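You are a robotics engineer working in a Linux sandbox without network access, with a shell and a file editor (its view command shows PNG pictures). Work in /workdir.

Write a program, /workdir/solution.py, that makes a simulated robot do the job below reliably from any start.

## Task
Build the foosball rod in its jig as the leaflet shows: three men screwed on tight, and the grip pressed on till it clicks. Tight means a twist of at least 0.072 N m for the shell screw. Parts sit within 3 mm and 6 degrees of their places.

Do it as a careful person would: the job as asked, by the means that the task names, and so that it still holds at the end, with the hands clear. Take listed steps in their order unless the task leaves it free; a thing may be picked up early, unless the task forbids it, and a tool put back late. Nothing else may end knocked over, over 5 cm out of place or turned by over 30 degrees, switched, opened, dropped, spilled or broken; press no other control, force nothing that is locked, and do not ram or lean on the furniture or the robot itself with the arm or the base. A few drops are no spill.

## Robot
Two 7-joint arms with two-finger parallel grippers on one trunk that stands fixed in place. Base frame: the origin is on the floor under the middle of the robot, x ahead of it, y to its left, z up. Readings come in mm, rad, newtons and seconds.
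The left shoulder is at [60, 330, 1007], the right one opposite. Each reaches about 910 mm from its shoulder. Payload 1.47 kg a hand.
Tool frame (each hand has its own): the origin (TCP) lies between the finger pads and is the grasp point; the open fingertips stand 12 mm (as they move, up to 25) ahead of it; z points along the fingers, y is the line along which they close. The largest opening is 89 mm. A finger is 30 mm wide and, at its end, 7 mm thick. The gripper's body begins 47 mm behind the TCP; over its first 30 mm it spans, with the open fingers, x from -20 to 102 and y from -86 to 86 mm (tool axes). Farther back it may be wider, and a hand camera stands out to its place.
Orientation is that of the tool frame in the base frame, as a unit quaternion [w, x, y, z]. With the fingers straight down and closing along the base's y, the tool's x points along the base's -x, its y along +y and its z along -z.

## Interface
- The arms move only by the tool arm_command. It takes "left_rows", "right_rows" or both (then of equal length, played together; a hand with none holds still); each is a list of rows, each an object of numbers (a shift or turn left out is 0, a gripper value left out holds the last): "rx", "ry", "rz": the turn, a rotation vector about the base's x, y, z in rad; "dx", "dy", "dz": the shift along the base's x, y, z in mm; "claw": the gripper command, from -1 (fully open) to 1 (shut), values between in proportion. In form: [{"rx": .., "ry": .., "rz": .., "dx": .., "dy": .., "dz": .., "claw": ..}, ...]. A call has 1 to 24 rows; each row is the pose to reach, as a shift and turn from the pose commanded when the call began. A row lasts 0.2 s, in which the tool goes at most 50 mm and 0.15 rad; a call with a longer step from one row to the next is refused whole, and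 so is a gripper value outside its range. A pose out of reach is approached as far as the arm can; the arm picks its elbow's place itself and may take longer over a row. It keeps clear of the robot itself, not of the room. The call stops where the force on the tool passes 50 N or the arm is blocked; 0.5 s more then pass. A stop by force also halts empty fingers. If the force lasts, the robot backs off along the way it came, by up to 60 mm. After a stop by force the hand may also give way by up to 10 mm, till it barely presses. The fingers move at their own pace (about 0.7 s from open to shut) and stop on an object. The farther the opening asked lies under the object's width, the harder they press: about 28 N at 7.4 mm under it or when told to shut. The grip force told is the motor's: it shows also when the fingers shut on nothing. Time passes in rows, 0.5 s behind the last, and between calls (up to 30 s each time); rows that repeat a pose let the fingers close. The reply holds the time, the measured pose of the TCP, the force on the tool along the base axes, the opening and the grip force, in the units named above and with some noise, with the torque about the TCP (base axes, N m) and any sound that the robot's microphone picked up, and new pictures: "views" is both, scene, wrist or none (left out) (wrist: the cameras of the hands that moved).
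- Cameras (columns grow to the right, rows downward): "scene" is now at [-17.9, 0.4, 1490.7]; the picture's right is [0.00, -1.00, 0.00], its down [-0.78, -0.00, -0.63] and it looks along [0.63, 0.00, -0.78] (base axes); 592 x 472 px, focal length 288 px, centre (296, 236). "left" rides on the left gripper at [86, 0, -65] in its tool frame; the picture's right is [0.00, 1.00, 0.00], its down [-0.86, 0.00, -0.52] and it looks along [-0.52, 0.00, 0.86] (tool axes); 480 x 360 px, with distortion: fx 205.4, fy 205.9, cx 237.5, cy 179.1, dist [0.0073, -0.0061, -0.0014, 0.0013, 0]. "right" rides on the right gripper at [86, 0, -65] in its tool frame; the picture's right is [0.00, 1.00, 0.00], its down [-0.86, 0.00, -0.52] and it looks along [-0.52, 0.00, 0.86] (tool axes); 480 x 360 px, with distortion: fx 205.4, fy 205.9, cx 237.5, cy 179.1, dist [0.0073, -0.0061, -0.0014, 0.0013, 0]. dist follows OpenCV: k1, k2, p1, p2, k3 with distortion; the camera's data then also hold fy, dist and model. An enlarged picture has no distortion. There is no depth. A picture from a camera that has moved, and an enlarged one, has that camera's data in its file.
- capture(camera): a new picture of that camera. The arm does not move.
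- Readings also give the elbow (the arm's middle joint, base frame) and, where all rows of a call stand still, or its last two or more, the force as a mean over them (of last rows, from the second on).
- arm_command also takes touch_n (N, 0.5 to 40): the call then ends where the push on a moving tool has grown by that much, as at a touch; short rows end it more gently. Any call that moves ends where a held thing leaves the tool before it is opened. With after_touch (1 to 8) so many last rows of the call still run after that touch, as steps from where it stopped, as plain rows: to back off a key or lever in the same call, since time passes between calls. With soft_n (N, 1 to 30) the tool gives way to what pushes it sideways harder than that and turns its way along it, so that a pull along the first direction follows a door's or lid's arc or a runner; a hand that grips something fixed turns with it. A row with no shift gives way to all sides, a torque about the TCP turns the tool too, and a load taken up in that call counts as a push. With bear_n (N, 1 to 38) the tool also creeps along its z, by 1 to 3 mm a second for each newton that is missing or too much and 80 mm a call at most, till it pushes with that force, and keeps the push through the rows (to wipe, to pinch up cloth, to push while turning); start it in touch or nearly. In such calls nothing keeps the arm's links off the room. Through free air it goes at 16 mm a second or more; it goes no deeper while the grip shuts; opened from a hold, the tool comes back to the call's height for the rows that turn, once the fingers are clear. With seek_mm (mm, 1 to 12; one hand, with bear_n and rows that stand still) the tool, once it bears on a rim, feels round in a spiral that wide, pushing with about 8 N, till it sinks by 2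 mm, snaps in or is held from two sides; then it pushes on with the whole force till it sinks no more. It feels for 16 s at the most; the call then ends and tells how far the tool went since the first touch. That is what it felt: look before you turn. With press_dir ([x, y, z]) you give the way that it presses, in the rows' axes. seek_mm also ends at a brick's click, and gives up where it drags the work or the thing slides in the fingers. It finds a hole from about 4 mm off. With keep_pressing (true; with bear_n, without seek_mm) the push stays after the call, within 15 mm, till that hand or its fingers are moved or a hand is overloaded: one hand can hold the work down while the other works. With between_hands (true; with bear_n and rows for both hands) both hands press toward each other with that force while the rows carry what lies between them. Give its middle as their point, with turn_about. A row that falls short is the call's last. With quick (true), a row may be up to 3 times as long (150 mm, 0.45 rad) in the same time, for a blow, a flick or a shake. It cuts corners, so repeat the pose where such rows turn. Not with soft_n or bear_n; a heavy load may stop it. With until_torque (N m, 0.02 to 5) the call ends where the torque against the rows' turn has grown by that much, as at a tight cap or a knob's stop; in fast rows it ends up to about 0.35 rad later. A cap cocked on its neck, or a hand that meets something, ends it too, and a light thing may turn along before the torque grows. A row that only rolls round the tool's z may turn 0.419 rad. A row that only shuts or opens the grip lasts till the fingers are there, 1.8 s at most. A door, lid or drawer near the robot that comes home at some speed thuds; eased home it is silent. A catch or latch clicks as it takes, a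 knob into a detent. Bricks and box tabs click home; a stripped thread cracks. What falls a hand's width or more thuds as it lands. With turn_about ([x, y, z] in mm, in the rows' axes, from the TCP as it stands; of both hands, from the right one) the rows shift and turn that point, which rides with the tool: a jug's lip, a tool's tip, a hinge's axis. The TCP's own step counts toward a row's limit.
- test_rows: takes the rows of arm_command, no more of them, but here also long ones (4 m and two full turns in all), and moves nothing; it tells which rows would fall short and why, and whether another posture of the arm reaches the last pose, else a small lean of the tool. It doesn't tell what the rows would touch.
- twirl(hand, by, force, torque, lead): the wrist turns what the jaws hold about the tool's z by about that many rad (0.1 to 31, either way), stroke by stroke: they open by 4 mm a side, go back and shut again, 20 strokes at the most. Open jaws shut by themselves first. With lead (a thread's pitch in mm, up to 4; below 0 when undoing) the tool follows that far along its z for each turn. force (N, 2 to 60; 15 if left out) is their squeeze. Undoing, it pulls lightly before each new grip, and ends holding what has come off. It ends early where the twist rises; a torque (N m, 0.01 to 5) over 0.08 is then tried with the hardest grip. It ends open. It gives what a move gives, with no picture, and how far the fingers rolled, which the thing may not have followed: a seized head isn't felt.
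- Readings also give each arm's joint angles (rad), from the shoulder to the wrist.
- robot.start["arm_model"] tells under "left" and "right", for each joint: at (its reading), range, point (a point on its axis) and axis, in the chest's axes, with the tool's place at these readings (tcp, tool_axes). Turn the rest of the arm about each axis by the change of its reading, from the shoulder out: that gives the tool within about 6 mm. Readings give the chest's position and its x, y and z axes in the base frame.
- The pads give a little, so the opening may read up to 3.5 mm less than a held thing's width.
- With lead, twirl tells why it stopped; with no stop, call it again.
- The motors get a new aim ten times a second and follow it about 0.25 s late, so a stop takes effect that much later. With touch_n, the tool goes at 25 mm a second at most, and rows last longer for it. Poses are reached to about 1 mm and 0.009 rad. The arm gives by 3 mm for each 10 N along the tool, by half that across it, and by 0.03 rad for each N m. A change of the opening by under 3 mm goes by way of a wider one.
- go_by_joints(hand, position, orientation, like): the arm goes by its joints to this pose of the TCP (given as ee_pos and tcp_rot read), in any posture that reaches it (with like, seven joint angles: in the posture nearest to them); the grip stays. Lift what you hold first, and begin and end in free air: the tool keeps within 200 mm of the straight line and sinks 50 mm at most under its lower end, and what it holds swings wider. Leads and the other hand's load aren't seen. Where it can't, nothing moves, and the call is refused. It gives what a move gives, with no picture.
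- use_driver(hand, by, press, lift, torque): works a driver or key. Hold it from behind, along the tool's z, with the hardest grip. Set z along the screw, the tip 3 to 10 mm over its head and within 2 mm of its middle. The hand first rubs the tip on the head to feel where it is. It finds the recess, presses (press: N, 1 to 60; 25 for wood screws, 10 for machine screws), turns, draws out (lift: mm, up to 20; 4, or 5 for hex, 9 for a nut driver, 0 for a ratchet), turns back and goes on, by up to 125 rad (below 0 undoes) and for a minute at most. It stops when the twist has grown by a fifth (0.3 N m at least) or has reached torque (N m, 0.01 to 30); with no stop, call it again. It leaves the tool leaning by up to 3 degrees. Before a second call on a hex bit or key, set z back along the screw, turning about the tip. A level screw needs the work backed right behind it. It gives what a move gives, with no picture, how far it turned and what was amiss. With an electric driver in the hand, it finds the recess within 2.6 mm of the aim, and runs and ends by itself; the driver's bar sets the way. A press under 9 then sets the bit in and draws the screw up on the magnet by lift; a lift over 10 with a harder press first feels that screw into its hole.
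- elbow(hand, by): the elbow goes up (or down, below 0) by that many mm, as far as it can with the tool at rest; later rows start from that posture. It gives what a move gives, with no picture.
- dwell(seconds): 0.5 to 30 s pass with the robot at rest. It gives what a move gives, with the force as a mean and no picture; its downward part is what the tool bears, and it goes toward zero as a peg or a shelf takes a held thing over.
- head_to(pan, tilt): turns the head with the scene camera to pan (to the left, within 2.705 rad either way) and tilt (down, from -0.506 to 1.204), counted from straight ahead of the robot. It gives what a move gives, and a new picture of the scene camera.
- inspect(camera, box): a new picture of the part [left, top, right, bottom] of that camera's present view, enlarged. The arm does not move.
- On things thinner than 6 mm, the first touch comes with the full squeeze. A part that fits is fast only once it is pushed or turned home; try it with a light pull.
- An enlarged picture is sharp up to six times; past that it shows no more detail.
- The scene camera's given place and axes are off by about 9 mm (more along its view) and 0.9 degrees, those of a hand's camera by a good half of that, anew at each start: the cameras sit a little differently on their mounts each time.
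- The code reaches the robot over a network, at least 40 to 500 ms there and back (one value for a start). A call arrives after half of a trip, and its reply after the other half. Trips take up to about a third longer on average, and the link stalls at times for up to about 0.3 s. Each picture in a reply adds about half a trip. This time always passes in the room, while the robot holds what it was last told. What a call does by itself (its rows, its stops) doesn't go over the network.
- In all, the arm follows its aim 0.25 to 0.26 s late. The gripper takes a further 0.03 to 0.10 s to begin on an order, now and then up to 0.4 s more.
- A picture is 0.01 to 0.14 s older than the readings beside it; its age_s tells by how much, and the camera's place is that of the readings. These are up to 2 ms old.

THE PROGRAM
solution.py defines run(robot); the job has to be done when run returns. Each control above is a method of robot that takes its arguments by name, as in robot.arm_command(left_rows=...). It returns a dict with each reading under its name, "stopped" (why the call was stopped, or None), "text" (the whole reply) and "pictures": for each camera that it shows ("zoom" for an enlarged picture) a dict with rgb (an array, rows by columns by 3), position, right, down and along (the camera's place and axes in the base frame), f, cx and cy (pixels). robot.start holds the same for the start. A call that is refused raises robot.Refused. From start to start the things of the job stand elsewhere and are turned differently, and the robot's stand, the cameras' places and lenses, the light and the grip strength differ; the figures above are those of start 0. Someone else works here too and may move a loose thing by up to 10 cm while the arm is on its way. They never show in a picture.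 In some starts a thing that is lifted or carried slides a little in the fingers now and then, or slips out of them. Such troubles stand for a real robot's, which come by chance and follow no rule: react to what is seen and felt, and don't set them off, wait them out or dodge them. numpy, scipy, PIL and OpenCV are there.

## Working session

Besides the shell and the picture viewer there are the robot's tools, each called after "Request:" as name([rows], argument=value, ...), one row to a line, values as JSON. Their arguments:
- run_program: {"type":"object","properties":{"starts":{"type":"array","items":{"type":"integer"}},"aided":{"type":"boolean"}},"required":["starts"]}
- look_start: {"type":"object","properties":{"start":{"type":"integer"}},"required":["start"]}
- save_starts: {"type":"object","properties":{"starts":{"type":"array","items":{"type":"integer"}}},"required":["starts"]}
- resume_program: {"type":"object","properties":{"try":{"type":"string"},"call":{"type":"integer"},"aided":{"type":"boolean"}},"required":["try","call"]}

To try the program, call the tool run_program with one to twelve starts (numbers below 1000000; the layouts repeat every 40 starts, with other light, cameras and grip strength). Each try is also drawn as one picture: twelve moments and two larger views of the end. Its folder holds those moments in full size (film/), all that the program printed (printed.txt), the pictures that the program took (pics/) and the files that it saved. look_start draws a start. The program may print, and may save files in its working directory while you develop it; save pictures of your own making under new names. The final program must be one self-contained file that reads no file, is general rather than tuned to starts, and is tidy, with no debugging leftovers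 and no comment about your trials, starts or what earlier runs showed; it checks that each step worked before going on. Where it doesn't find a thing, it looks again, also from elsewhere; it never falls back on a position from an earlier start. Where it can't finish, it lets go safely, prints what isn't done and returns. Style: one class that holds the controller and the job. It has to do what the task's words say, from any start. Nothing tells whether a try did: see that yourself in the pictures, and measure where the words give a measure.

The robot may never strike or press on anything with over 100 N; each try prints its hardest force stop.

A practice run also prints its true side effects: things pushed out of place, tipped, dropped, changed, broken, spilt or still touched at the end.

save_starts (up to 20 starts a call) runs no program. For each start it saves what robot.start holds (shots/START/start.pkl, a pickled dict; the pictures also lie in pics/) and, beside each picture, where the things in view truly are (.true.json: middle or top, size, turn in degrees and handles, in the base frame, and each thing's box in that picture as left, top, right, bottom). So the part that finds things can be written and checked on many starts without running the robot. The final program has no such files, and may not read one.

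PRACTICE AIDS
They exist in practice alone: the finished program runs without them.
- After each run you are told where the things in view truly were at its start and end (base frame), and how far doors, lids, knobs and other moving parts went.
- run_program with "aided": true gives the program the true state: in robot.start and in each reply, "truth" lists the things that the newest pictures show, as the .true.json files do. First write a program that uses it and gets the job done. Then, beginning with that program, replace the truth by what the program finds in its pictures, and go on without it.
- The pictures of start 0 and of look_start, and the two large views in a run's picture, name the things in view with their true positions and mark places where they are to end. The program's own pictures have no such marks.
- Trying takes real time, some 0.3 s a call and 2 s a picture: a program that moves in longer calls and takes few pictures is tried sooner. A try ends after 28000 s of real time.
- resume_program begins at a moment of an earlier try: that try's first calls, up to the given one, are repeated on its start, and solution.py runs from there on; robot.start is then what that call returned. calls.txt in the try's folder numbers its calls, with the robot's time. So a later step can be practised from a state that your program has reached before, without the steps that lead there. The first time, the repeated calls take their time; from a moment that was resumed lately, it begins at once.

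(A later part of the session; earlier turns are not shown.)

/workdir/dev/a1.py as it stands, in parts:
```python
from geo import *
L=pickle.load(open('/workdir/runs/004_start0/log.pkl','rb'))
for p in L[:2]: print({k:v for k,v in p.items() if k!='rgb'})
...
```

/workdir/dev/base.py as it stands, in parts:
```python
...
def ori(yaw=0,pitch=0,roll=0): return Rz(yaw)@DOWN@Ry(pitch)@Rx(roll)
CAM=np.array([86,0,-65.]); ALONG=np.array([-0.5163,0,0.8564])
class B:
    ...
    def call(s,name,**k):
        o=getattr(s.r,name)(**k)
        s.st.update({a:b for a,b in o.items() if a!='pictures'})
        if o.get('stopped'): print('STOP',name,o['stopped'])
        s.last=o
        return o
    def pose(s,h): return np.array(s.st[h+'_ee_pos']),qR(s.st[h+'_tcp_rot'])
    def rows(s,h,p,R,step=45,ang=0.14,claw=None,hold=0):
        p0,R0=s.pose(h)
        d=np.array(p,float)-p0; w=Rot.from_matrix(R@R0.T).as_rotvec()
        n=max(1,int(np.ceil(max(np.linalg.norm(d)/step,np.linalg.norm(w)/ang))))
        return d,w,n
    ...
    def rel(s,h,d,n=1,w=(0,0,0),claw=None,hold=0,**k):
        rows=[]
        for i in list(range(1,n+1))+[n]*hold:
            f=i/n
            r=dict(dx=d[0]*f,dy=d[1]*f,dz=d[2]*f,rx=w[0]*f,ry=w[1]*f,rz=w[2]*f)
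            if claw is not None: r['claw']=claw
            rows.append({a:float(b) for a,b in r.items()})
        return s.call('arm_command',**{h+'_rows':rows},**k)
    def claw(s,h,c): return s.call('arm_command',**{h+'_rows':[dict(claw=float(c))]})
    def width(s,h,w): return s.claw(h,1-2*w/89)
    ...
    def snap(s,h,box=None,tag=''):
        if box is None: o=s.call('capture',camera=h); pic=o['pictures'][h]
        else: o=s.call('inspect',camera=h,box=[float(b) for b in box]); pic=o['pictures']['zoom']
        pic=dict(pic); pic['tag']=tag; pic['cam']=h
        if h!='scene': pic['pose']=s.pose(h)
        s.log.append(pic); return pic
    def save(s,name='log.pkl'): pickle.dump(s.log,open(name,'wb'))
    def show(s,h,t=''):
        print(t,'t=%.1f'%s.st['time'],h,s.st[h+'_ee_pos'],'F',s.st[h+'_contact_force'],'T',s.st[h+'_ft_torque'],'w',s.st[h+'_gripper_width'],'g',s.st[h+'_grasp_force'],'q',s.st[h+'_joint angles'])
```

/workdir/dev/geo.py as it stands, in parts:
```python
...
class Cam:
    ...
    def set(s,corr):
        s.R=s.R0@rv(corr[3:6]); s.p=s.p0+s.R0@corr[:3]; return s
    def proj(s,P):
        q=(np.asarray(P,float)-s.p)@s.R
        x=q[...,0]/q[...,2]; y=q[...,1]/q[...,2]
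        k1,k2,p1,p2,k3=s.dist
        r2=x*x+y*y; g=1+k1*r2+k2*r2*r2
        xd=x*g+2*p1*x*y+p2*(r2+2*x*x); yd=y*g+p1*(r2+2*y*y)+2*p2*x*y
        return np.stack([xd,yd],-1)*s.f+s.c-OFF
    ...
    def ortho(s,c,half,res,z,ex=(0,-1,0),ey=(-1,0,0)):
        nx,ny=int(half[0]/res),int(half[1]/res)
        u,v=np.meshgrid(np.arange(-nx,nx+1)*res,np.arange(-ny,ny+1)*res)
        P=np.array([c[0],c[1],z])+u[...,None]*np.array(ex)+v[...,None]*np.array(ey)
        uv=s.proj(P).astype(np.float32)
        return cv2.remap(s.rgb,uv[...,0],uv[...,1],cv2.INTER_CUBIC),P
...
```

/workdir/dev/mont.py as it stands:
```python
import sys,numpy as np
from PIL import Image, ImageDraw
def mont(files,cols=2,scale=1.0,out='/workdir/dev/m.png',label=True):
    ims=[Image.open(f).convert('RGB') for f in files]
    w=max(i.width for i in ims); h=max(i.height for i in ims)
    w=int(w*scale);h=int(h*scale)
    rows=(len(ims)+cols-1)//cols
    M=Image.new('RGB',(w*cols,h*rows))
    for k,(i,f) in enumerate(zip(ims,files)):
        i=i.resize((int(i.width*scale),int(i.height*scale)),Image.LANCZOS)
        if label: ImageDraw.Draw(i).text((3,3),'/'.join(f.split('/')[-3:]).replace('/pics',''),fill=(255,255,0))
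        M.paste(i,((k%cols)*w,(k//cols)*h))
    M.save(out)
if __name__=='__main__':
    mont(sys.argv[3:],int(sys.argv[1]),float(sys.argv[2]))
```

View /workdir/dev/m.png

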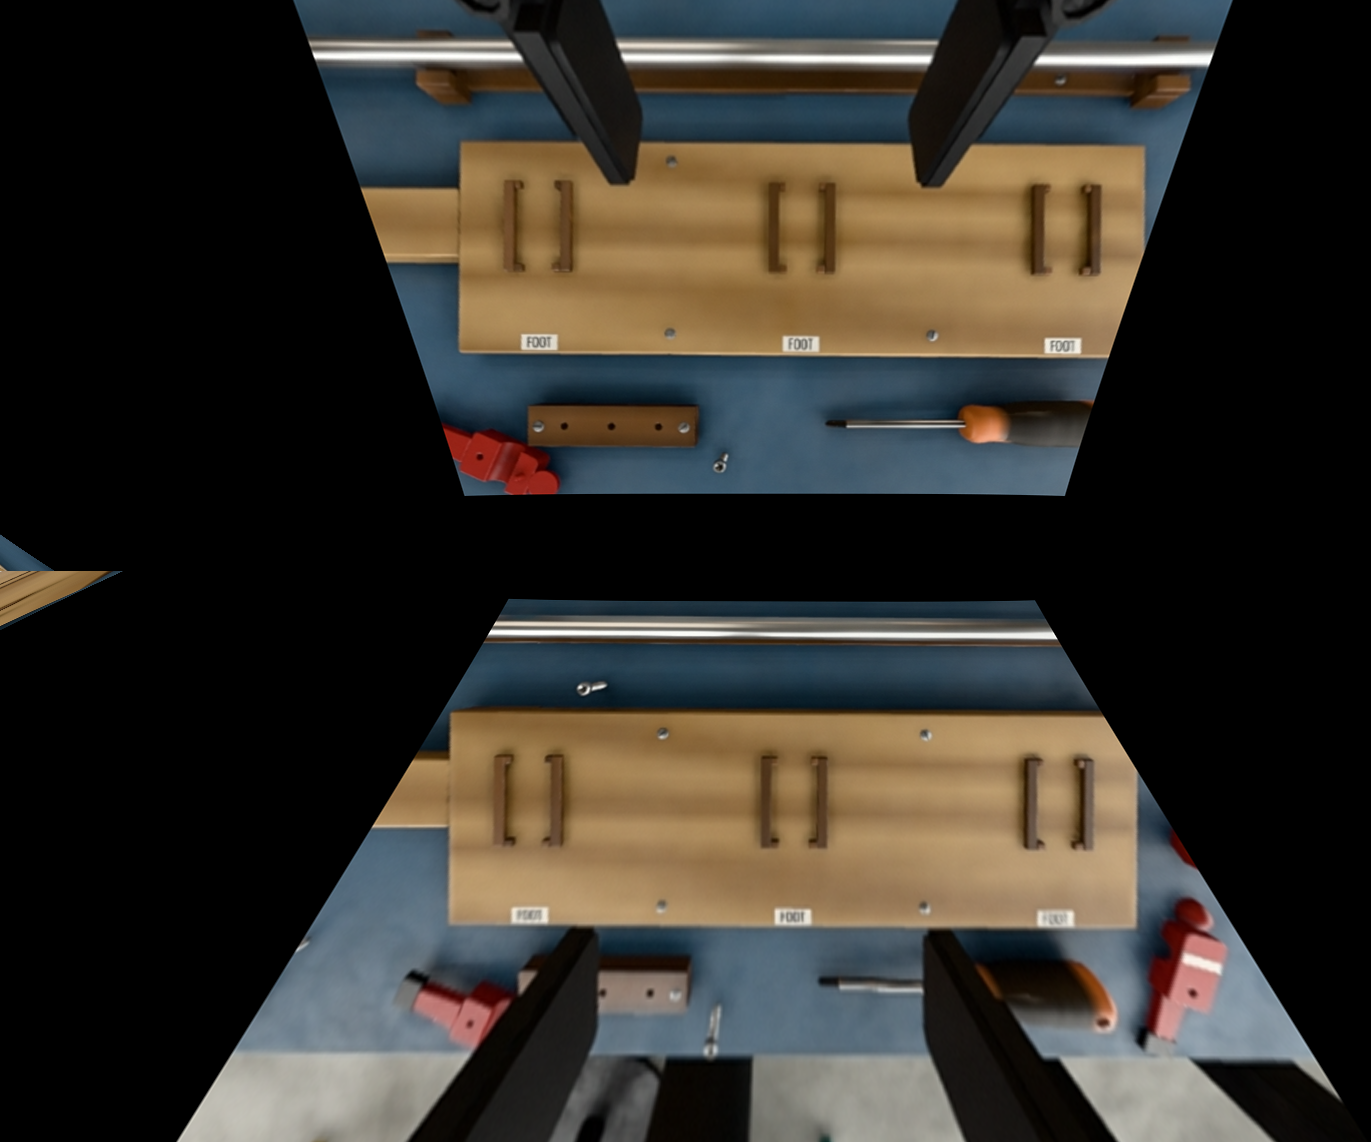

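```bash
cd /workdir/dev; cat > a2.py <<'E'
from geo import *
import geo,sys
L=pickle.load(open('/workdir/runs/004_start0/log.pkl','rb'))
def find_label(cam,c,z,win=14):
    res=0.2
    im,P=cam.ortho(c,(13+win,6+win),res,z)
    uv=cam.proj(np.array([[c[0]+a,c[1]+b,z] for a in (-9,9) for b in (-16,16)]))
    h,w=cam.rgb.shape[:2]
    if uv.min()<0 or uv[:,0].max()>w or uv[:,1].max()>h: return None
    g=im.astype(np.float32).min(2)
    W,H=int(25.4/res),int(11/res)
    t=np.zeros((H+20,W+20),np.float32); t[10:-10,10:-10]=1; t[18:-18,28:-28]=0.6
    m=cv2.matchTemplate(g,t,cv2.TM_CCOEFF_NORMED); _,s,_,(x,y)=cv2.minMaxLoc(m)
    if s<0.7: return None
    x+=10;y+=10
    def edge(prof,i,sg):
        d=sg*np.gradient(cv2.GaussianBlur(prof[None],(0,0),1.5)[0]); a=max(i-7,1); k=a+np.argmax(d[a:i+8])
        if k>=len(d)-1: return k
        return k+0.5*(d[k-1]-d[k+1])/(d[k-1]-2*d[k]+d[k+1])
    px=g[y+8:y+H-8].mean(0); py=np.r_[g[:,x+3:x+16].T,g[:,x+W-16:x+W-3].T].mean(0)
    x0,x1=edge(px,x,1),edge(px,x+W,-1); y0,y1=edge(py,y,1),edge(py,y+H,-1)
    Q=P[0,0]+np.array([-(y0+y1)/2*res,-(x0+x1)/2*res,0])
    return cam.proj(Q),s,(x1-x0)*res,(y1-y0)*res
X=np.array([[609,73,760],[609,-130+20,760],[609,-293,760]],float)
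X[:,1]=[53,-130,-313]
corr=np.zeros(6)
for it in range(3):
    obs=[]
    for i,p in enumerate(L):
        cam=Cam(p,corr)
        for j in range(3):
            r=find_label(cam,X[j],X[j,2],14 if it==0 else 5)
            if r: obs.append((i,j,r[0],r[1:]))
    cams=[Cam(p) for p in L]
    def f(x):
        out=[]
        for i,j,uv,_ in obs:
            c=cams[i].set(x[:6]); Xj=x[6:15].reshape(3,3)[j]
            out.append((c.proj(Xj)-uv)/c.f*np.linalg.norm(Xj-c.p))
        return np.concatenate(out)
    r=least_squares(f,np.r_[corr,X.ravel()],loss='soft_l1',f_scale=0.2,x_scale=[1]*3+[.005]*3+[1]*9)
    corr=r.x[:6];X=r.x[6:15].reshape(3,3)
    print(len(obs),corr.round(4),X.round(2),r.fun.std())
for o,e in zip(obs,r.fun.reshape(-1,2)): print(o[0],o[1],L[o[0]]['tag'],round(L[o[0]]['f']),np.round(o[3],2),e.round(2))
E
python3 - <<'E'
from geo import *
L=pickle.load(open('/workdir/runs/004_start0/log.pkl','rb'))
im,P=Cam(L[2]).ortho([650,-50],(480,200),0.7,760)
for x,y in [(539,342),(800,344),(1062,346),(538,226),(802,228),(1066,229)]: print(P[y,x])
E
```

```text
[610.1  52.2 760. ]
[ 608.7 -130.5  760. ]
[ 607.3 -313.9  760. ]
[691.3  52.9 760. ]
[ 689.9 -131.9  760. ]
[ 689.2 -316.7  760. ]
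```

```bash
cd /workdir/dev; python3 a2.py
```

```text
33 [ 2.2486e+00 -1.8028e+00 -5.1933e+00 -1.2000e-03  2.6000e-03 -5.2000e-03] [[ 606.77   59.98  758.17]
 [ 606.36 -128.97  757.61]
 [ 606.22 -318.04  757.44]] 0.30369940795421185
27 [ 2.1910e+00 -1.7092e+00 -4.3292e+00 -8.0000e-04  2.8000e-03 -5.4000e-03] [[ 606.95   59.35  758.17]
 [ 606.52 -128.89  757.79]
 [ 606.51 -317.32  757.43]] 0.31043327734879395
28 [ 2.2339e+00 -1.5427e+00 -4.6404e+00 -3.0000e-04  2.6000e-03 -4.8000e-03] [[ 607.02   59.55  758.24]
 [ 606.46 -128.87  757.85]
 [ 606.33 -317.47  757.56]] 0.30622206871439295
0 0 (0, 0) 205 [ 0.84 26.1  10.96] [0.22 0.01]
0 1 (0, 0) 205 [ 0.79 26.07 11.07] [-0.09 -0.13]
0 2 (0, 0) 205 [ 0.83 26.06 11.09] [-0.41  0.04]
2 0 (0, 31) 205 [ 0.83 25.93 11.05] [0.4 0. ]
2 1 (0, 31) 205 [ 0.78 26.08 10.99] [ 0.02 -0.3 ]
2 2 (0, 31) 205 [ 0.82 26.02 10.81] [ 0.05 -0.12]
4 1 (-45, 0) 205 [ 0.81 26.16 11.01] [-0.27 -0.08]
4 2 (-45, 0) 205 [ 0.83 26.14 11.18] [-0.15  0.24]
6 1 (-90, 0) 205 [ 0.76 26.42 12.95] [0.47 0.25]
6 2 (-90, 0) 205 [ 0.7  26.24 12.36] [ 0.02 -0.21]
8 0 (-135, 0) 205 [ 0.75 26.   11.93] [0.63 0.64]
8 1 (-135, 0) 205 [ 0.76 26.08 12.28] [0.3  0.34]
8 2 (-135, 0) 205 [ 0.77 26.52 12.59] [0.77 0.4 ]
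10 0 (-180, 0) 205 [ 0.79 26.06 11.97] [ 0.31 -0.18]
10 1 (-180, 0) 205 [ 0.76 26.22 12.21] [-0.03 -0.16]
10 2 (-180, 0) 205 [ 0.79 26.07 12.36] [-0.1  -0.72]
12 0 (-225, 0) 205 [ 0.73 26.51 12.58] [-0.27 -0.48]
12 1 (-225, 0) 205 [ 0.75 26.09 12.39] [-0.19 -0.12]
12 2 (-225, 0) 205 [ 0.79 25.97 12.21] [-0.46 -0.11]
14 0 (-270, 0) 205 [ 0.77 25.9  12.58] [-0.3   0.04]
14 1 (-270, 0) 205 [ 0.76 26.15 13.07] [-0.56  0.34]
16 0 (-180, 0) 205 [ 0.79 26.16 12.04] [0.15 0.15]
16 1 (-180, 0) 205 [ 0.77 25.81 12.2 ] [-0.15  0.33]
16 2 (-180, 0) 205 [ 0.82 26.13 12.2 ] [-0.19  0.21]
18 0 (-90, -20) 205 [ 0.75 25.93 11.88] [-0.   -0.03]
18 1 (-90, -20) 205 [ 0.76 26.14 12.15] [ 0.01 -0.03]
20 0 (0, -25) 205 [ 0.78 26.09 10.89] [0.68 0.03]
20 1 (0, -25) 205 [ 0.79 25.89 11.14] [ 0.11 -0.09]
```

```bash
cd /workdir; cat >> dev/base.py <<'E'

class B2(B):
    """orientation kept as (yaw,pitch,roll) with continuous yaw"""
    def __init__(s,robot):
        B.__init__(s,robot); s.ang={'left':np.zeros(3),'right':np.zeros(3)}
    def go(s,h,p,ang=None,step=45,claw=None,**k):
        a0=s.ang[h]; a1=a0 if ang is None else np.array(list(ang)+[0]*(3-len(ang)),float)
        p0=s.pose(h)[0]; p=np.array(p,float)
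        n=max(1,int(np.ceil(max(np.linalg.norm(p-p0)/step,np.radians(np.abs(a1-a0).sum())/0.135))))
        i=0
        while i<n:
            m=min(n-i,20); pc,Rc=s.pose(h); rows=[]
            if i>0: pc,Rc=p0+(p-p0)*i/n,ori(*(a0+(a1-a0)*i/n))
            for j in range(i+1,i+m+1):
                d=p0+(p-p0)*j/n-pc; w=Rot.from_matrix(ori(*(a0+(a1-a0)*j/n))@Rc.T).as_rotvec()
                r=dict(dx=d[0],dy=d[1],dz=d[2],rx=w[0],ry=w[1],rz=w[2])
                if claw is not None: r['claw']=claw
                rows.append({a:float(b) for a,b in r.items()})
            o=s.call('arm_command',**{h+'_rows':rows},**k); i+=m
            if o['stopped']: break
        s.ang[h]=a1
        e=np.linalg.norm(s.pose(h)[0]-p)
        if e>4 and not o['stopped']: print('short',h,np.round(p),a1,round(e),[k for k in o if 'short' in k])
        return o
    def view(s,h,T,ang,dist):
        s.go(h,np.array(T)-ori(*ang)@(CAM+ALONG*dist),ang)
    def uv(s,h,P):
        p,R=s.pose(h); q=R.T@(np.array(P)-p)-CAM
        z=q@ALONG; return np.array([237.5+205.4*q[1]/z,179.1+205.9*(q@[0.8564,0,0.5163])/z]),z
    def zoom(s,h,P,half,tag=''):
        (u,v),z=s.uv(h,P); w=max(40,half*205/z); hh=w*0.75
        if not(0<u<480 and 0<v<360 and z>0): return
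        u=np.clip(u,w,480-w); v=np.clip(v,hh,360-hh)
        return s.snap(h,[u-w,v-hh,u+w,v+hh],tag)
E
cat > dev/e2.py <<'E'
def run(robot):
    b=B2(robot)
    b.go('left',[380,450,1000],(90,0))
    b.go('right',[380,-450,1000],(-90,0))
    for h,sg,T in (('right',-1,[456.5,-129,758]),('left',1,[456.5,59.5,758])):
        b.claw(h,1)
        for yaw,pitch,dist,off in [(0,10,200,(0,0)),(0,-20,200,(0,60)),(90,10,200,(0,0)),(180,10,200,(-40,0)),(180,40,200,(60,0)),(180,31,330,(0,150)),(180,31,330,(0,-150)),(250,10,200,(0,0))]:
            b.view(h,np.array(T)+[off[0],off[1],0],(sg*yaw,pitch),dist)
            b.snap(h,tag=('calw',yaw,pitch)); b.zoom(h,T,20,('cal',yaw,pitch))
        def tour(name,T,views,half):
            for yaw,pitch,dist in views:
                b.view(h,T,(yaw,pitch),dist); b.zoom(h,T,half,(name,yaw,pitch))
                b.show(h,(name,yaw,pitch))
        if h=='right':
            tour('nest',[539,-129,760],[(-270,-15,230),(-180,31,200),(-90,-15,230),(0,-25,230)],45)
            tour('screw',[376,-13,755],[(-60,-20,230),(-180,31,200)],20)
            tour('driver',[390,-204,755],[(-180,31,260),(-180,-10,260)],120)
            tour('drivertip',[376,-115,755],[(-180,31,200)],30)
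            tour('front',[405,-438,747],[(-270,-20,230),(-180,31,200),(-180,-10,230),(-90,-25,230),(0,-25,230)],70)
            tour('grip',[608,-533,756],[(0,-25,230),(-90,-25,260),(-180,31,200),(-270,-25,260)],70)
            tour('rodend',[664,-580,763],[(-180,31,200),(-270,-25,240)],30)
            b.go(h,[380,-500,1000],(-180,0))
        else:
            tour('back',[431,232,747],[(270,-20,230),(180,31,200),(180,-10,230),(90,-25,230),(0,-25,230)],70)
            tour('stop',[540,330,770],[(0,-25,230),(90,-20,230),(180,31,220)],60)
            tour('bumper',[664,300,763],[(180,31,200),(0,-30,230)],40)
            tour('rest',[664,80,755],[(0,-30,230),(180,31,200)],40)
    b.save()
E
cat dev/base.py dev/e2.py > solution.py
```

```text
(no output)
```

Request:
run_program(starts=[26])

```text
start 26: the program crashed; ended at 100 s after 69 calls; force stops 0; side effects: none; picture: runs/005_start26/film.png
truly, at the start (base frame, mm): foosball man back shell middle [416.0, 150.0, 749.0], turned -63.0 degrees; foosball man front shell middle [405.0, -438.0, 746.0], turned -92.0 degrees; foosball man back shell middle [431.0, 232.0, 749.0], turned -92.0 degrees; foosball man front shell middle [537.0, -504.0, 746.0], turned 1.0 degrees; foosball man back shell middle [460.0, 343.0, 749.0], turned 38.0 degrees; foosball man front shell middle [500.0, -664.0, 746.0], turned -79.0 degrees; spare foosball rod middle [664.0, -130.0, 760.0], turned 180.0 degrees; shell screw middle [368.0, 85.0, 753.0], turned 30.0 degrees; shell screw middle [376.0, -13.0, 753.0], turned 175.0 degrees; shell screw middle [717.0, -125.0, 753.0], turned 20.0 degrees; rod grip middle [608.0, -533.0, 756.0], turned -17.0 degrees; cross screwdriver middle [390.0, -204.0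, 755.0], turned 99.0 degrees
truly, at the end (base frame, mm): foosball man back shell middle [416.0, 150.0, 749.0], turned -63.0 degrees; foosball man front shell middle [405.0, -438.0, 746.0], turned -92.0 degrees; foosball man back shell middle [431.0, 232.0, 749.0], turned -92.0 degrees; foosball man front shell middle [537.0, -504.0, 746.0], turned 1.0 degrees; foosball man back shell middle [460.0, 343.0, 749.0], turned 38.0 degrees; foosball man front shell middle [500.0, -664.0, 746.0], turned -79.0 degrees; spare foosball rod middle [664.0, -130.0, 760.0], turned 180.0 degrees; shell screw middle [368.0, 85.0, 753.0], turned 30.0 degrees; shell screw middle [376.0, -13.0, 753.0], turned 175.0 degrees; shell screw middle [717.0, -125.0, 753.0], turned 20.0 degrees; rod grip middle [608.0, -533.0, 756.0], turned -17.0 degrees
012, 0.983, 0.993]
('front', -180, 31) t=67.6 right [364.9, -439.4, 847.4] F [0.4, -0.5, -0.5] T [0.02, -0.01, 0.01] w 0.0 g 19.8 q [0.297, -0.714, -1.199, 3.005, -1.321, 0.239, 0.349]
('front', -180, -10) t=69.5 right [461.4, -438.1, 872.4] F [0.5, -0.2, -0.3] T [0.01, 0.0, -0.03] w 0.0 g 19.1 q [1.583, -0.36, -1.758, 2.194, -0.424, 1.107, 0.082]
('front', -90, -25) t=73.1 right [403.2, -352.8, 851.1] F [0.6, -0.1, 0.7] T [-0.03, 0.0, 0.0] w 0.0 g 19.8 q [1.424, -0.489, -1.218, 2.564, -0.988, 1.166, -0.691]
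('front', 0, -25) t=76.2 right [319.8, -437.2, 853.6] F [-0.1, 0.2, -0.6] T [0.0, 0.0, -0.01] w 0.0 g 19.4 q [0.304, -1.494, -1.295, 3.072, -1.405, 1.086, -2.875]
('grip', 0, -25) t=78.7 right [524.5, -530.9, 861.1] F [0.6, 0.2, 0.4] T [0.02, -0.02, 0.05] w 0.0 g 19.1 q [1.216, -1.3, -1.525, 2.295, -1.504, 1.021, -2.721]
('grip', -90, -25) t=82.5 right [607.5, -425.9, 879.6] F [0.5, -0.1, 1.4] T [0.01, -0.05, 0.0] w 0.0 g 19.5 q [2.121, -0.962, -1.738, 1.773, -1.335, 1.583, -0.909]
('grip', -180, 31) t=87.1 right [567.0, -531.7, 854.4] F [0.7, 0.2, 0.4] T [-0.01, -0.01, -0.01] w 0.0 g 19.1 q [1.325, -1.148, -1.679, 2.218, -1.531, 0.738, 0.471]
('grip', -270, -25) t=91.6 right [607.9, -644.0, 880.0] F [0.3, -0.6, 0.4] T [-0.01, -0.03, 0.0] w 0.0 g 19.4 q [2.026, -1.227, -1.922, 0.881, -0.667, 1.669, 1.281]
('rodend', -180, 31) t=96.1 right [623.8, -579.5, 862.6] F [0.7, 0.2, -0.1] T [0.01, 0.0, 0.0] w 0.0 g 19.1 q [1.494, -1.18, -1.738, 1.955, -1.429, 0.752, 0.323]
short right [ 664. -674.  874.] [-270.  -25.    0.] 26 []
('rodend', -270, -25) t=99.9 right [654.0, -650.2, 871.0] F [0.5, -0.2, -0.3] T [-0.01, -0.02, -0.02] w 0.0 g 18.9 q [2.449, -1.321, -2.044, 0.347, -0.902, 1.785, 0.805]
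Traceback (most recent call last):
  File "solution.py", line 120, in run
    b.go(h,[380,-500,1000],(-180,0))
    ~~~~^^^^^^^^^^^^^^^^^^^^^^^^^^^^
  File "solution.py", line 83, in go
    o=s.call('arm_command',**{h+'_rows':rows},**k); i+=m
  File "solution.py", line 16, in call
    o=getattr(s.r,name)(**k)
Refused: row 1 steps farther than a row can; nothing moved
```

```bash
cd /workdir; grep -v "^ " runs/005_start26/printed.txt | cut -c1-200 | head -30; Z=($(ls runs/005_start26/pics/*_zoom.png)); echo ${#Z[@]}; python3 dev/mont.py 3 1 ${Z[@]:8:9}; cp dev/m.png dev/m1.png;  python3 dev/mont.py 3 1 ${Z[@]:17:12}
```

```text
short right [ 417. -279.  988.] [-180.   31.    0.] 5 []
('nest', -270, -15) t=32.2 right [539.3, -195.8, 878.7] F [0.4, -0.1, 0.1] T [-0.01, -0.01, -0.04] w 0.0 g 19.6 q [0.754, 0.208, -0.597, 2.114, 0.499, 0.871, 1.41]
('nest', -180, 31) t=36.6 right [499.7, -127.7, 861.4] F [-0.5, 1.5, 0.4] T [0.02, 0.02, 0.03] w 0.0 g 19.7 q [1.051, 0.044, -0.649, 2.485, -1.011, 0.216, 1.363]
('nest', -90, -15) t=41.0 right [539.6, -63.5, 879.2] F [0.2, -0.1, -0.1] T [0.01, 0.02, 0.0] w 0.0 g 19.3 q [0.846, 0.475, -0.305, 1.677, -0.096, 1.155, -0.962]
('nest', 0, -25) t=44.3 right [452.8, -129.2, 866.5] F [0.4, 0.0, 0.4] T [0.03, 0.0, -0.01] w 0.0 g 19.4 q [0.766, -0.103, -0.29, 2.595, -0.737, 0.337, -2.005]
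('screw', -60, -20) t=46.9 right [338.7, 52.2, 867.5] F [-0.3, 0.1, -0.8] T [-0.01, 0.01, 0.02] w 0.0 g 19.7 q [1.108, 0.26, -0.044, 2.005, -0.323, 1.079, -0.845]
('screw', -180, 31) t=52.8 right [335.6, -13.3, 853.5] F [-0.8, -0.9, 0.1] T [-0.02, 0.0, -0.01] w 0.0 g 19.2 q [0.806, -0.089, 0.168, 2.592, -0.977, 0.524, 1.812]
('driver', -180, 31) t=54.6 right [349.0, -205.8, 914.1] F [0.1, 0.0, 0.5] T [0.04, 0.02, 0.0] w 0.0 g 20.0 q [0.745, -0.864, -0.297, 3.016, -0.853, 0.637, 1.114]
('driver', -180, -10) t=56.6 right [465.7, -202.8, 904.0] F [0.1, -0.3, 0.3] T [0.01, -0.01, 0.01] w 0.0 g 18.9 q [1.114, 0.086, -0.848, 2.135, 0.117, 1.127, 0.206]
('drivertip', -180, 31) t=58.6 right [336.1, -115.2, 852.8] F [1.1, 0.3, -0.8] T [0.0, -0.03, 0.02] w 0.0 g 20.1 q [0.899, -0.367, -0.169, 2.866, -1.129, 0.457, 1.719]
('front', -270, -20) t=63.1 right [405.5, -511.3, 860.8] F [0.6, 0.5, 0.6] T [-0.04, -0.02, 0.01] w 0.0 g 19.4 q [1.112, -0.283, -1.703, 2.316, 0.012, 0.983, 0.993]
('front', -180, 31) t=67.6 right [364.9, -439.4, 847.4] F [0.4, -0.5, -0.5] T [0.02, -0.01, 0.01] w 0.0 g 19.8 q [0.297, -0.714, -1.199, 3.005, -1.321, 0.239, 0.349]
('front', -180, -10) t=69.5 right [461.4, -438.1, 872.4] F [0.5, -0.2, -0.3] T [0.01, 0.0, -0.03] w 0.0 g 19.1 q [1.583, -0.36, -1.758, 2.194, -0.424, 1.107, 0.082]
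('front', -90, -25) t=73.1 right [403.2, -352.8, 851.1] F [0.6, -0.1, 0.7] T [-0.03, 0.0, 0.0] w 0.0 g 19.8 q [1.424, -0.489, -1.218, 2.564, -0.988, 1.166, -0.691]
('front', 0, -25) t=76.2 right [319.8, -437.2, 853.6] F [-0.1, 0.2, -0.6] T [0.0, 0.0, -0.01] w 0.0 g 19.4 q [0.304, -1.494, -1.295, 3.072, -1.405, 1.086, -2.875]
('grip', 0, -25) t=78.7 right [524.5, -530.9, 861.1] F [0.6, 0.2, 0.4] T [0.02, -0.02, 0.05] w 0.0 g 19.1 q [1.216, -1.3, -1.525, 2.295, -1.504, 1.021, -2.721]
('grip', -90, -25) t=82.5 right [607.5, -425.9, 879.6] F [0.5, -0.1, 1.4] T [0.01, -0.05, 0.0] w 0.0 g 19.5 q [2.121, -0.962, -1.738, 1.773, -1.335, 1.583, -0.909]
('grip', -180, 31) t=87.1 right [567.0, -531.7, 854.4] F [0.7, 0.2, 0.4] T [-0.01, -0.01, -0.01] w 0.0 g 19.1 q [1.325, -1.148, -1.679, 2.218, -1.531, 0.738, 0.471]
('grip', -270, -25) t=91.6 right [607.9, -644.0, 880.0] F [0.3, -0.6, 0.4] T [-0.01, -0.03, 0.0] w 0.0 g 19.4 q [2.026, -1.227, -1.922, 0.881, -0.667, 1.669, 1.281]
('rodend', -180, 31) t=96.1 right [623.8, -579.5, 862.6] F [0.7, 0.2, -0.1] T [0.01, 0.0, 0.0] w 0.0 g 19.1 q [1.494, -1.18, -1.738, 1.955, -1.429, 0.752, 0.323]
short right [ 664. -674.  874.] [-270.  -25.    0.] 26 []
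('rodend', -270, -25) t=99.9 right [654.0, -650.2, 871.0] F [0.5, -0.2, -0.3] T [-0.01, -0.02, -0.02] w 0.0 g 18.9 q [2.449, -1.321, -2.044, 0.347, -0.902, 1.785, 0.805]
Traceback (most recent call last):
Refused: row 1 steps farther than a row can; nothing moved
28
```

View /workdir/dev/m1.png

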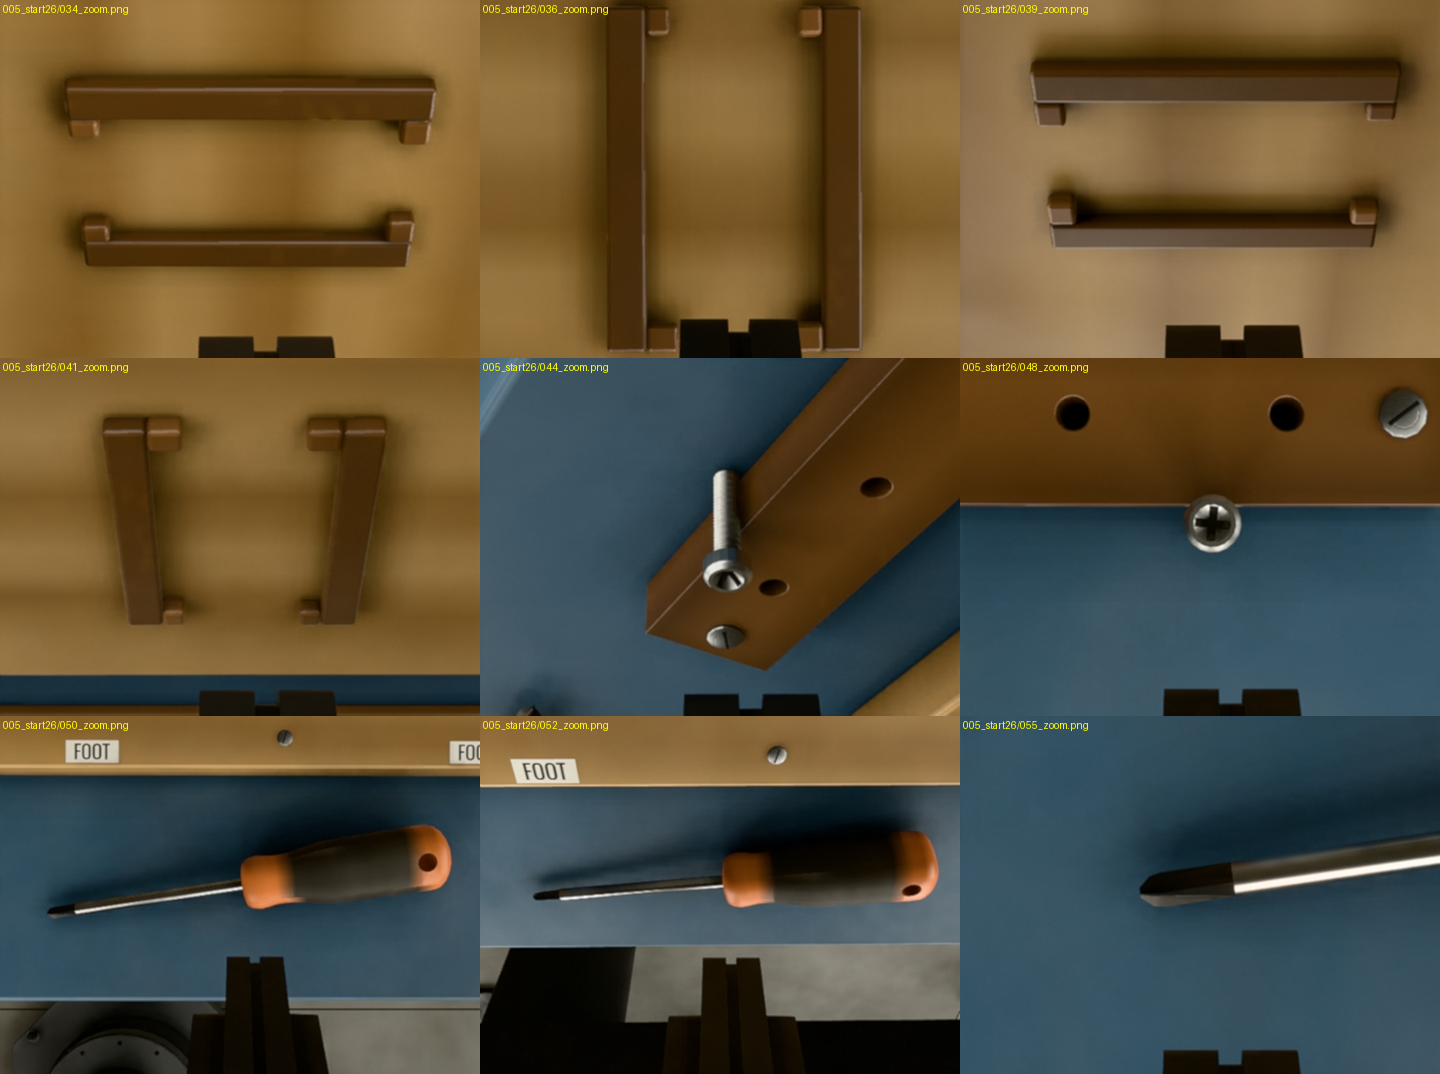

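View /workdir/dev/m.png

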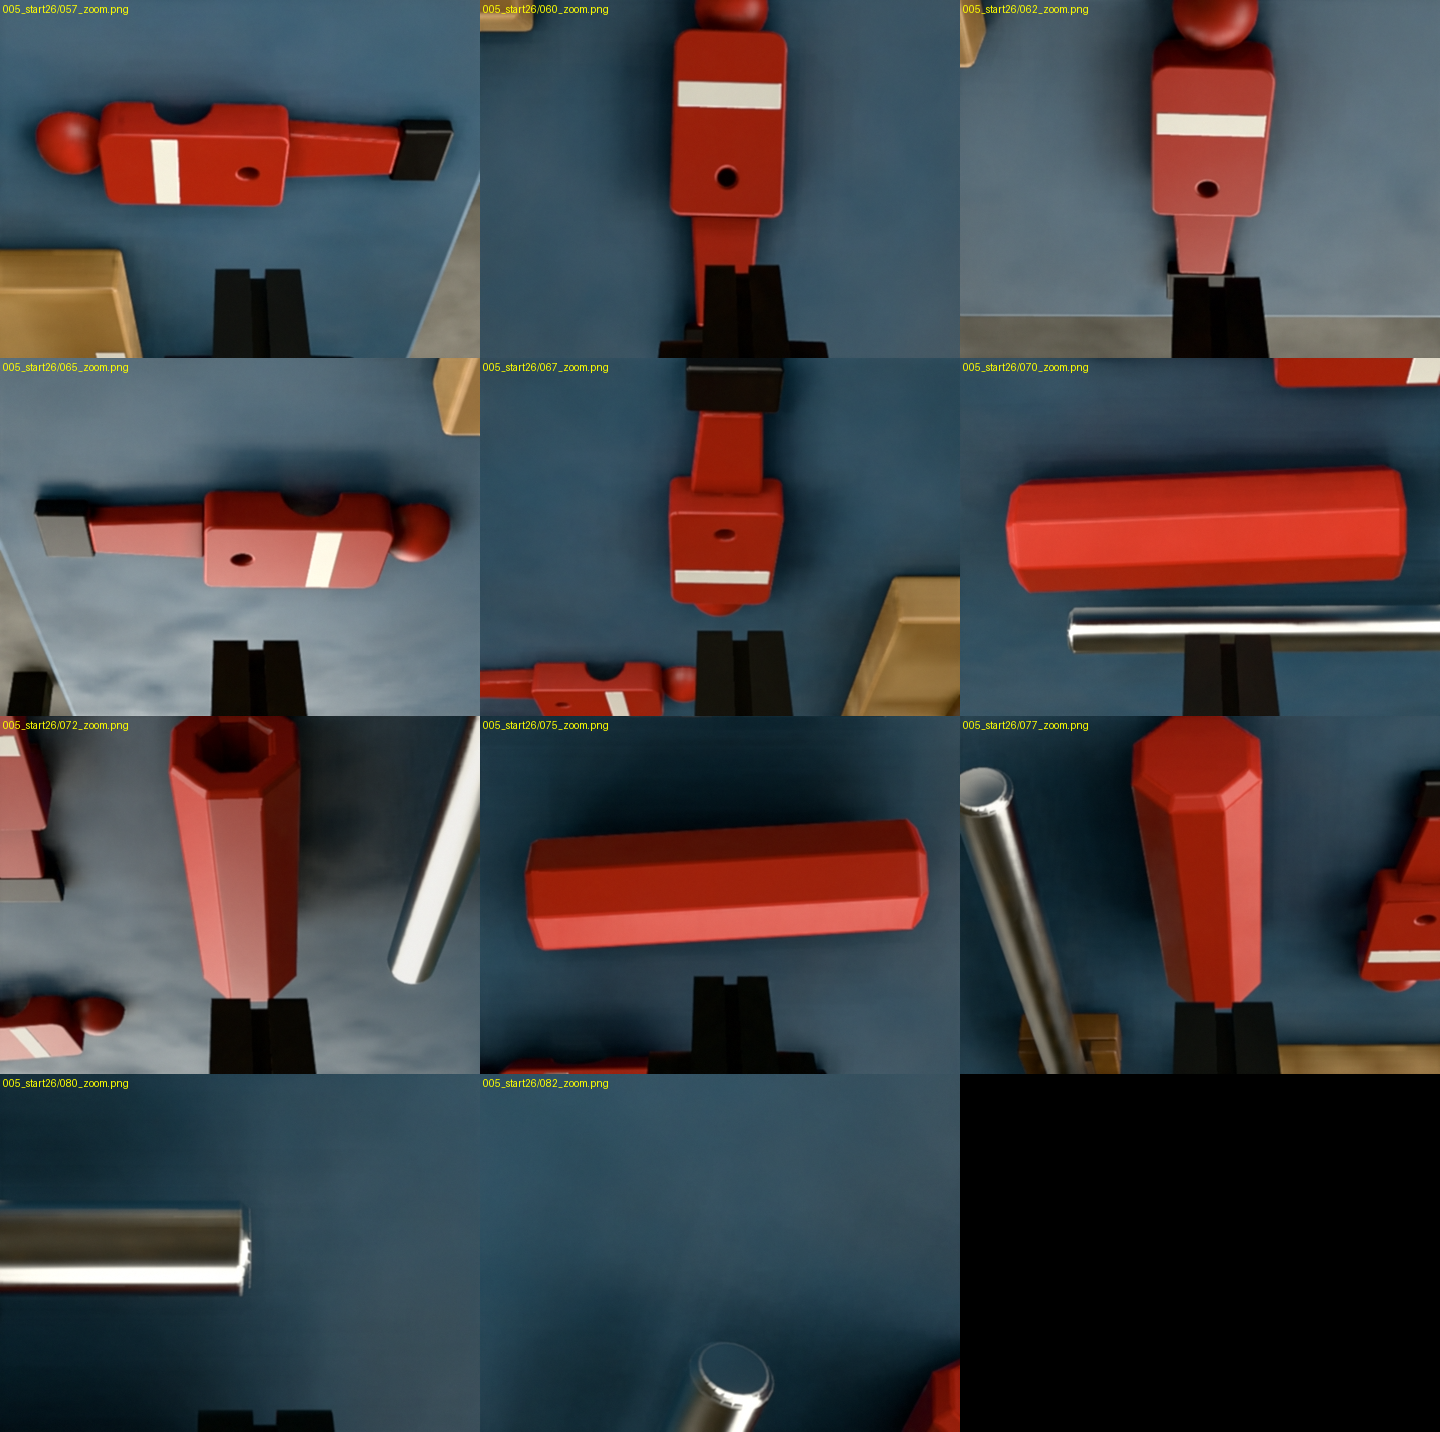

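```bash
cd /workdir; python3 - <<'E'
s=open('dev/base.py').read()
s=s.replace("""        a0=s.ang[h]; a1=""","""        a0=s.cur(h); a1=""")
s=s.replace("""    def view(s,h,T,ang,dist):""","""    def cur(s,h):
        from scipy.optimize import least_squares
        R=s.pose(h)[1]
        return least_squares(lambda a:Rot.from_matrix(ori(*a)@R.T).as_rotvec(),s.ang[h]).x
    def view(s,h,T,ang,dist):""")
open('dev/base.py','w').write(s)
s=open('dev/e2.py').read()
s=s.replace("(('right',-1,[456.5,-129,758]),('left',1,[456.5,59.5,758]))","(('left',1,[456.5,59.5,758]),)").replace("b.claw(h,1)","b.claw(h,-1)")
s=s.replace("    b.save()","""    # fingertip reach against opening, by touch on the table
    h='left'
    b.go(h,[560,450,800],(180,0))
    for w in (89,60,45,32,16,9,0):
        b.width(h,w); b.go(h,[560,450,775],(180,0))
        b.call('dwell',seconds=0.5); b.show(h,'free')
        o=b.rel(h,[0,0,-30],n=20,touch_n=3); b.show(h,'touch %s'%w)
        b.call('dwell',seconds=0.5); b.show(h,'after')
        b.rel(h,[0,0,15])
    print(o)
    b.go(h,[560,450,950],(180,0))
    for w in (89,32,9,0):
        b.width(h,w); b.snap(h,tag=('fing',w)); b.snap(h,[140,170,340,320],tag=('fing',w))
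    b.save()""")
open('dev/e2.py','w').write(s)
E
cat dev/base.py dev/e2.py > solution.py
cat >> dev/geo.py <<'E'
import glob,json,os
def load(run,kind='*'):
    out={}
    for f in sorted(glob.glob(f'/workdir/runs/{run}*/pics/*_{kind}.png')):
        p=json.load(open(f[:-4]+'.json')); p['rgb']=np.array(Image.open(f).convert('RGB')); out[os.path.basename(f)[:-4]]=p
    return out
E
```

```text
(no output)
```

Request:
run_program(starts=[26])

```text
start 26: the program ran to its end; ended at 141 s after 109 calls; force stops 0; side effects: none; picture: runs/006_start26/film.png
truly, at the start (base frame, mm): foosball man back shell middle [416.0, 150.0, 749.0], turned -63.0 degrees; foosball man front shell middle [405.0, -438.0, 746.0], turned -92.0 degrees; foosball man back shell middle [431.0, 232.0, 749.0], turned -92.0 degrees; foosball man front shell middle [537.0, -504.0, 746.0], turned 1.0 degrees; foosball man back shell middle [460.0, 343.0, 749.0], turned 38.0 degrees; foosball man front shell middle [500.0, -664.0, 746.0], turned -79.0 degrees; spare foosball rod middle [664.0, -130.0, 760.0], turned 180.0 degrees; shell screw middle [368.0, 85.0, 753.0], turned 30.0 degrees; shell screw middle [376.0, -13.0, 753.0], turned 175.0 degrees; shell screw middle [717.0, -125.0, 753.0], turned 20.0 degrees; rod grip middle [608.0, -533.0, 756.0], turned -17.0 degrees; cross screwdriver middle [390.0, -204.0, 755.0], turned 99.0 degrees
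truly, at the end (base frame, mm): foosball man back shell middle [416.0, 150.0, 749.0], turned -63.0 degrees; foosball man front shell middle [405.0, -438.0, 746.0], turned -92.0 degrees; foosball man back shell middle [431.0, 232.0, 749.0], turned -92.0 degrees; foosball man front shell middle [537.0, -504.0, 746.0], turned 1.0 degrees; foosball man back shell middle [460.0, 343.0, 749.0], turned 38.0 degrees; foosball man front shell middle [500.0, -664.0, 746.0], turned -79.0 degrees; spare foosball rod middle [664.0, -130.0, 760.0], turned 180.0 degrees; shell screw middle [368.0, 85.0, 753.0], turned 30.0 degrees; rod grip middle [608.0, -533.0, 756.0], turned -17.0 degrees; cross screwdriver middle [390.0, -204.0, 755.0], turned 99.0 degrees
 T [0.0, 0.04, 0.02] w 0.0 g 23.1 q [0.159, 0.499, -0.403, 2.059, 0.318, 0.642, -0.454]
after t=132.9 left [559.2, 450.0, 764.4] F [-0.3, -0.6, 0.5] T [-0.04, 0.03, 0.02] w 0.0 g 22.2 q [0.159, 0.499, -0.403, 2.059, 0.318, 0.642, -0.454]
{'stopped': "stopped in row 9 (left hand): the force on the tool changed by as much as was asked; the commanded pose now lies on the row's line, as far along as the tool got", 'text': "time: 131.8\nleft_ee_pos: [559.2, 450.0, 764.4]\nleft_tcp_rot: [0.0, 1.0, 0.002, 0.0]\nleft_contact_force: [-0.1, -0.4, 0.1]\nleft_ft_torque: [0.0, 0.04, 0.02]\nleft_gripper_width: 0.0\nleft_grasp_force: 23.1\nleft_joint angles: [0.159, 0.499, -0.403, 2.059, 0.318, 0.642, -0.454]\nleft_elbow: [246.6, 319.2, 1238.5]\nright_ee_pos: [380.5, -449.6, 999.1]\nright_tcp_rot: [-0.001, 0.706, 0.708, -0.002]\nright_contact_force: [0.5, 0.2, -0.4]\nright_ft_torque: [-0.02, 0.01, 0.01]\nright_gripper_width: 88.7\nright_grasp_force: 0.1\nright_joint angles: [0.688, -0.724, -0.819, 2.351, -0.518, 1.368, -1.445]\nright_elbow: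 [-46.6, -467.8, 1252.0]\nleft joints allow a turn about the tool's z of: [3.491, -4.014]\nchest position: [-0.1, -0.1, 1006.9]\nchest axes: [[1.0, 0.0, 0.0], [0.0, 1.0, 0.0], [0.0, 0.0, 1.0]]\nhead pan, tilt: [-0.133, 0.948]\nstopped in row 9 (left hand): the force on the tool changed by as much as was asked; the commanded pose now lies on the row's line, as far along as the tool got", 'time': 131.8, 'left_ee_pos': [559.2, 450.0, 764.4], 'left_tcp_rot': [0.0, 1.0, 0.002, 0.0], 'left_contact_force': [-0.1, -0.4, 0.1], 'left_ft_torque': [0.0, 0.04, 0.02], 'left_gripper_width': 0.0, 'left_grasp_force': 23.1, 'left_joint angles': [0.159, 0.499, -0.403, 2.059, 0.318, 0.642, -0.454], 'left_elbow': [246.6, 319.2, 1238.5], 'right_ee_pos': [380.5, -449.6, 999.1], 'right_tcp_rot': [-0.001, 0.706, 0.708, -0.002], 'right_contact_force': [0.5, 0.2, -0.4], 'right_ft_torque': [-0.02, 0.01, 0.01], 'right_gripper_width': 88.7, 'right_grasp_force': 0.1, 'right_joint angles': [0.688, -0.724, -0.819, 2.351, -0.518, 1.368, -1.445], 'right_elbow': [-46.6, -467.8, 1252.0], "left joints allow a turn about the tool's z of": [3.491, -4.014], 'chest position': [-0.1, -0.1, 1006.9], 'chest axes': [[1.0, 0.0, 0.0], [0.0, 1.0, 0.0], [0.0, 0.0, 1.0]], 'head pan, tilt': [-0.133, 0.948], 'stopped in row 9 (left hand)': "the force on the tool changed by as much as was asked; the commanded pose now lies on the row's line, as far along as the tool got", 'pictures': {}}
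```

```bash
cd /workdir; grep -E "^(free|touch|after|short)" runs/006_start26/printed.txt | cut -c1-120; Z=($(ls runs/006_start26/pics/*_zoom.png)); echo ${#Z[@]}; python3 dev/mont.py 4 0.9 ${Z[@]:8:16}
```

```text
short left [417. -90. 988.] [180.  31.   0.] 6 []
free t=84.3 left [559.7, 449.1, 775.8] F [-0.7, -0.2, -0.6] T [0.01, -0.03, -0.01] w 88.7 g 0.1 q [0.195, 0.476, -0.442,
touch 89 t=88.2 left [559.7, 447.6, 752.4] F [-0.9, 0.0, 0.5] T [0.0, -0.01, -0.02] w 88.7 g 0.0 q [0.173, 0.529, -0.41,
after t=89.3 left [559.6, 447.6, 752.4] F [0.1, 0.0, 0.5] T [-0.02, 0.07, 0.01] w 88.7 g 0.2 q [0.175, 0.527, -0.41, 2.0
free t=93.2 left [561.0, 449.9, 774.8] F [-0.6, 0.3, -0.2] T [-0.01, -0.02, 0.02] w 60.1 g 0.0 q [0.187, 0.485, -0.435, 
touch 60 t=96.1 left [559.7, 450.0, 761.3] F [-0.7, -0.1, -0.4] T [-0.03, -0.02, -0.01] w 60.1 g 0.2 q [0.175, 0.511, -0
after t=97.1 left [559.7, 450.2, 761.3] F [0.4, -0.5, 0.0] T [-0.05, -0.01, 0.01] w 60.1 g 0.0 q [0.175, 0.511, -0.419, 
free t=100.8 left [560.2, 449.4, 774.9] F [0.3, -0.2, 1.1] T [-0.02, -0.01, -0.01] w 44.9 g 0.0 q [0.175, 0.478, -0.424,
touch 45 t=103.3 left [559.8, 449.8, 763.7] F [0.1, -1.7, 0.6] T [0.0, 0.02, 0.04] w 44.9 g 0.0 q [0.166, 0.503, -0.41, 
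after t=104.4 left [559.8, 449.9, 763.7] F [-1.1, -2.4, 1.1] T [0.02, -0.01, 0.04] w 44.9 g 0.1 q [0.164, 0.503, -0.41, 
free t=108.2 left [559.9, 450.4, 775.2] F [0.5, 0.2, 0.2] T [0.05, -0.03, 0.0] w 31.8 g 0.1 q [0.178, 0.48, -0.428, 2.05
touch 32 t=110.6 left [560.1, 448.9, 764.8] F [-0.1, 1.0, 0.4] T [0.01, -0.02, 0.03] w 31.8 g 0.0 q [0.171, 0.503, -0.41
after t=111.7 left [560.1, 448.9, 764.8] F [-0.1, 0.5, -0.4] T [-0.01, -0.02, 0.0] w 31.8 g 0.1 q [0.171, 0.503, -0.414,
free t=115.3 left [560.3, 450.7, 775.3] F [-0.6, 0.5, 0.0] T [-0.02, -0.01, 0.0] w 16.0 g 0.0 q [0.175, 0.48, -0.424, 2.
touch 16 t=117.6 left [559.5, 449.9, 765.4] F [0.2, -0.8, -0.3] T [-0.01, -0.03, 0.01] w 16.0 g 0.2 q [0.166, 0.499, -0.
after t=118.7 left [559.7, 450.0, 765.4] F [-0.3, -0.1, -0.3] T [-0.01, 0.0, 0.0] w 16.0 g 0.1 q [0.166, 0.499, -0.412, 
free t=122.4 left [559.7, 450.2, 775.2] F [0.7, 0.5, 0.0] T [0.0, 0.0, 0.0] w 10.1 g 0.1 q [0.171, 0.476, -0.419, 2.058,
touch 9 t=124.6 left [559.6, 450.5, 765.2] F [-0.2, 0.0, 0.5] T [-0.01, -0.01, -0.05] w 10.1 g 0.0 q [0.161, 0.499, -0.4
after t=125.7 left [559.8, 450.5, 765.2] F [0.5, -0.4, -0.7] T [0.05, 0.01, 0.0] w 10.1 g 0.1 q [0.161, 0.499, -0.407, 2
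free t=129.3 left [560.6, 449.6, 774.9] F [0.1, -0.1, 0.6] T [0.03, -0.02, -0.02] w 0.0 g 22.4 q [0.169, 0.476, -0.415, 
touch 0 t=131.8 left [559.2, 450.0, 764.4] F [-0.1, -0.4, 0.1] T [0.0, 0.04, 0.02] w 0.0 g 23.1 q [0.159, 0.499, -0.403,
after t=132.9 left [559.2, 450.0, 764.4] F [-0.3, -0.6, 0.5] T [-0.04, 0.03, 0.02] w 0.0 g 22.2 q [0.159, 0.499, -0.403,
24
```

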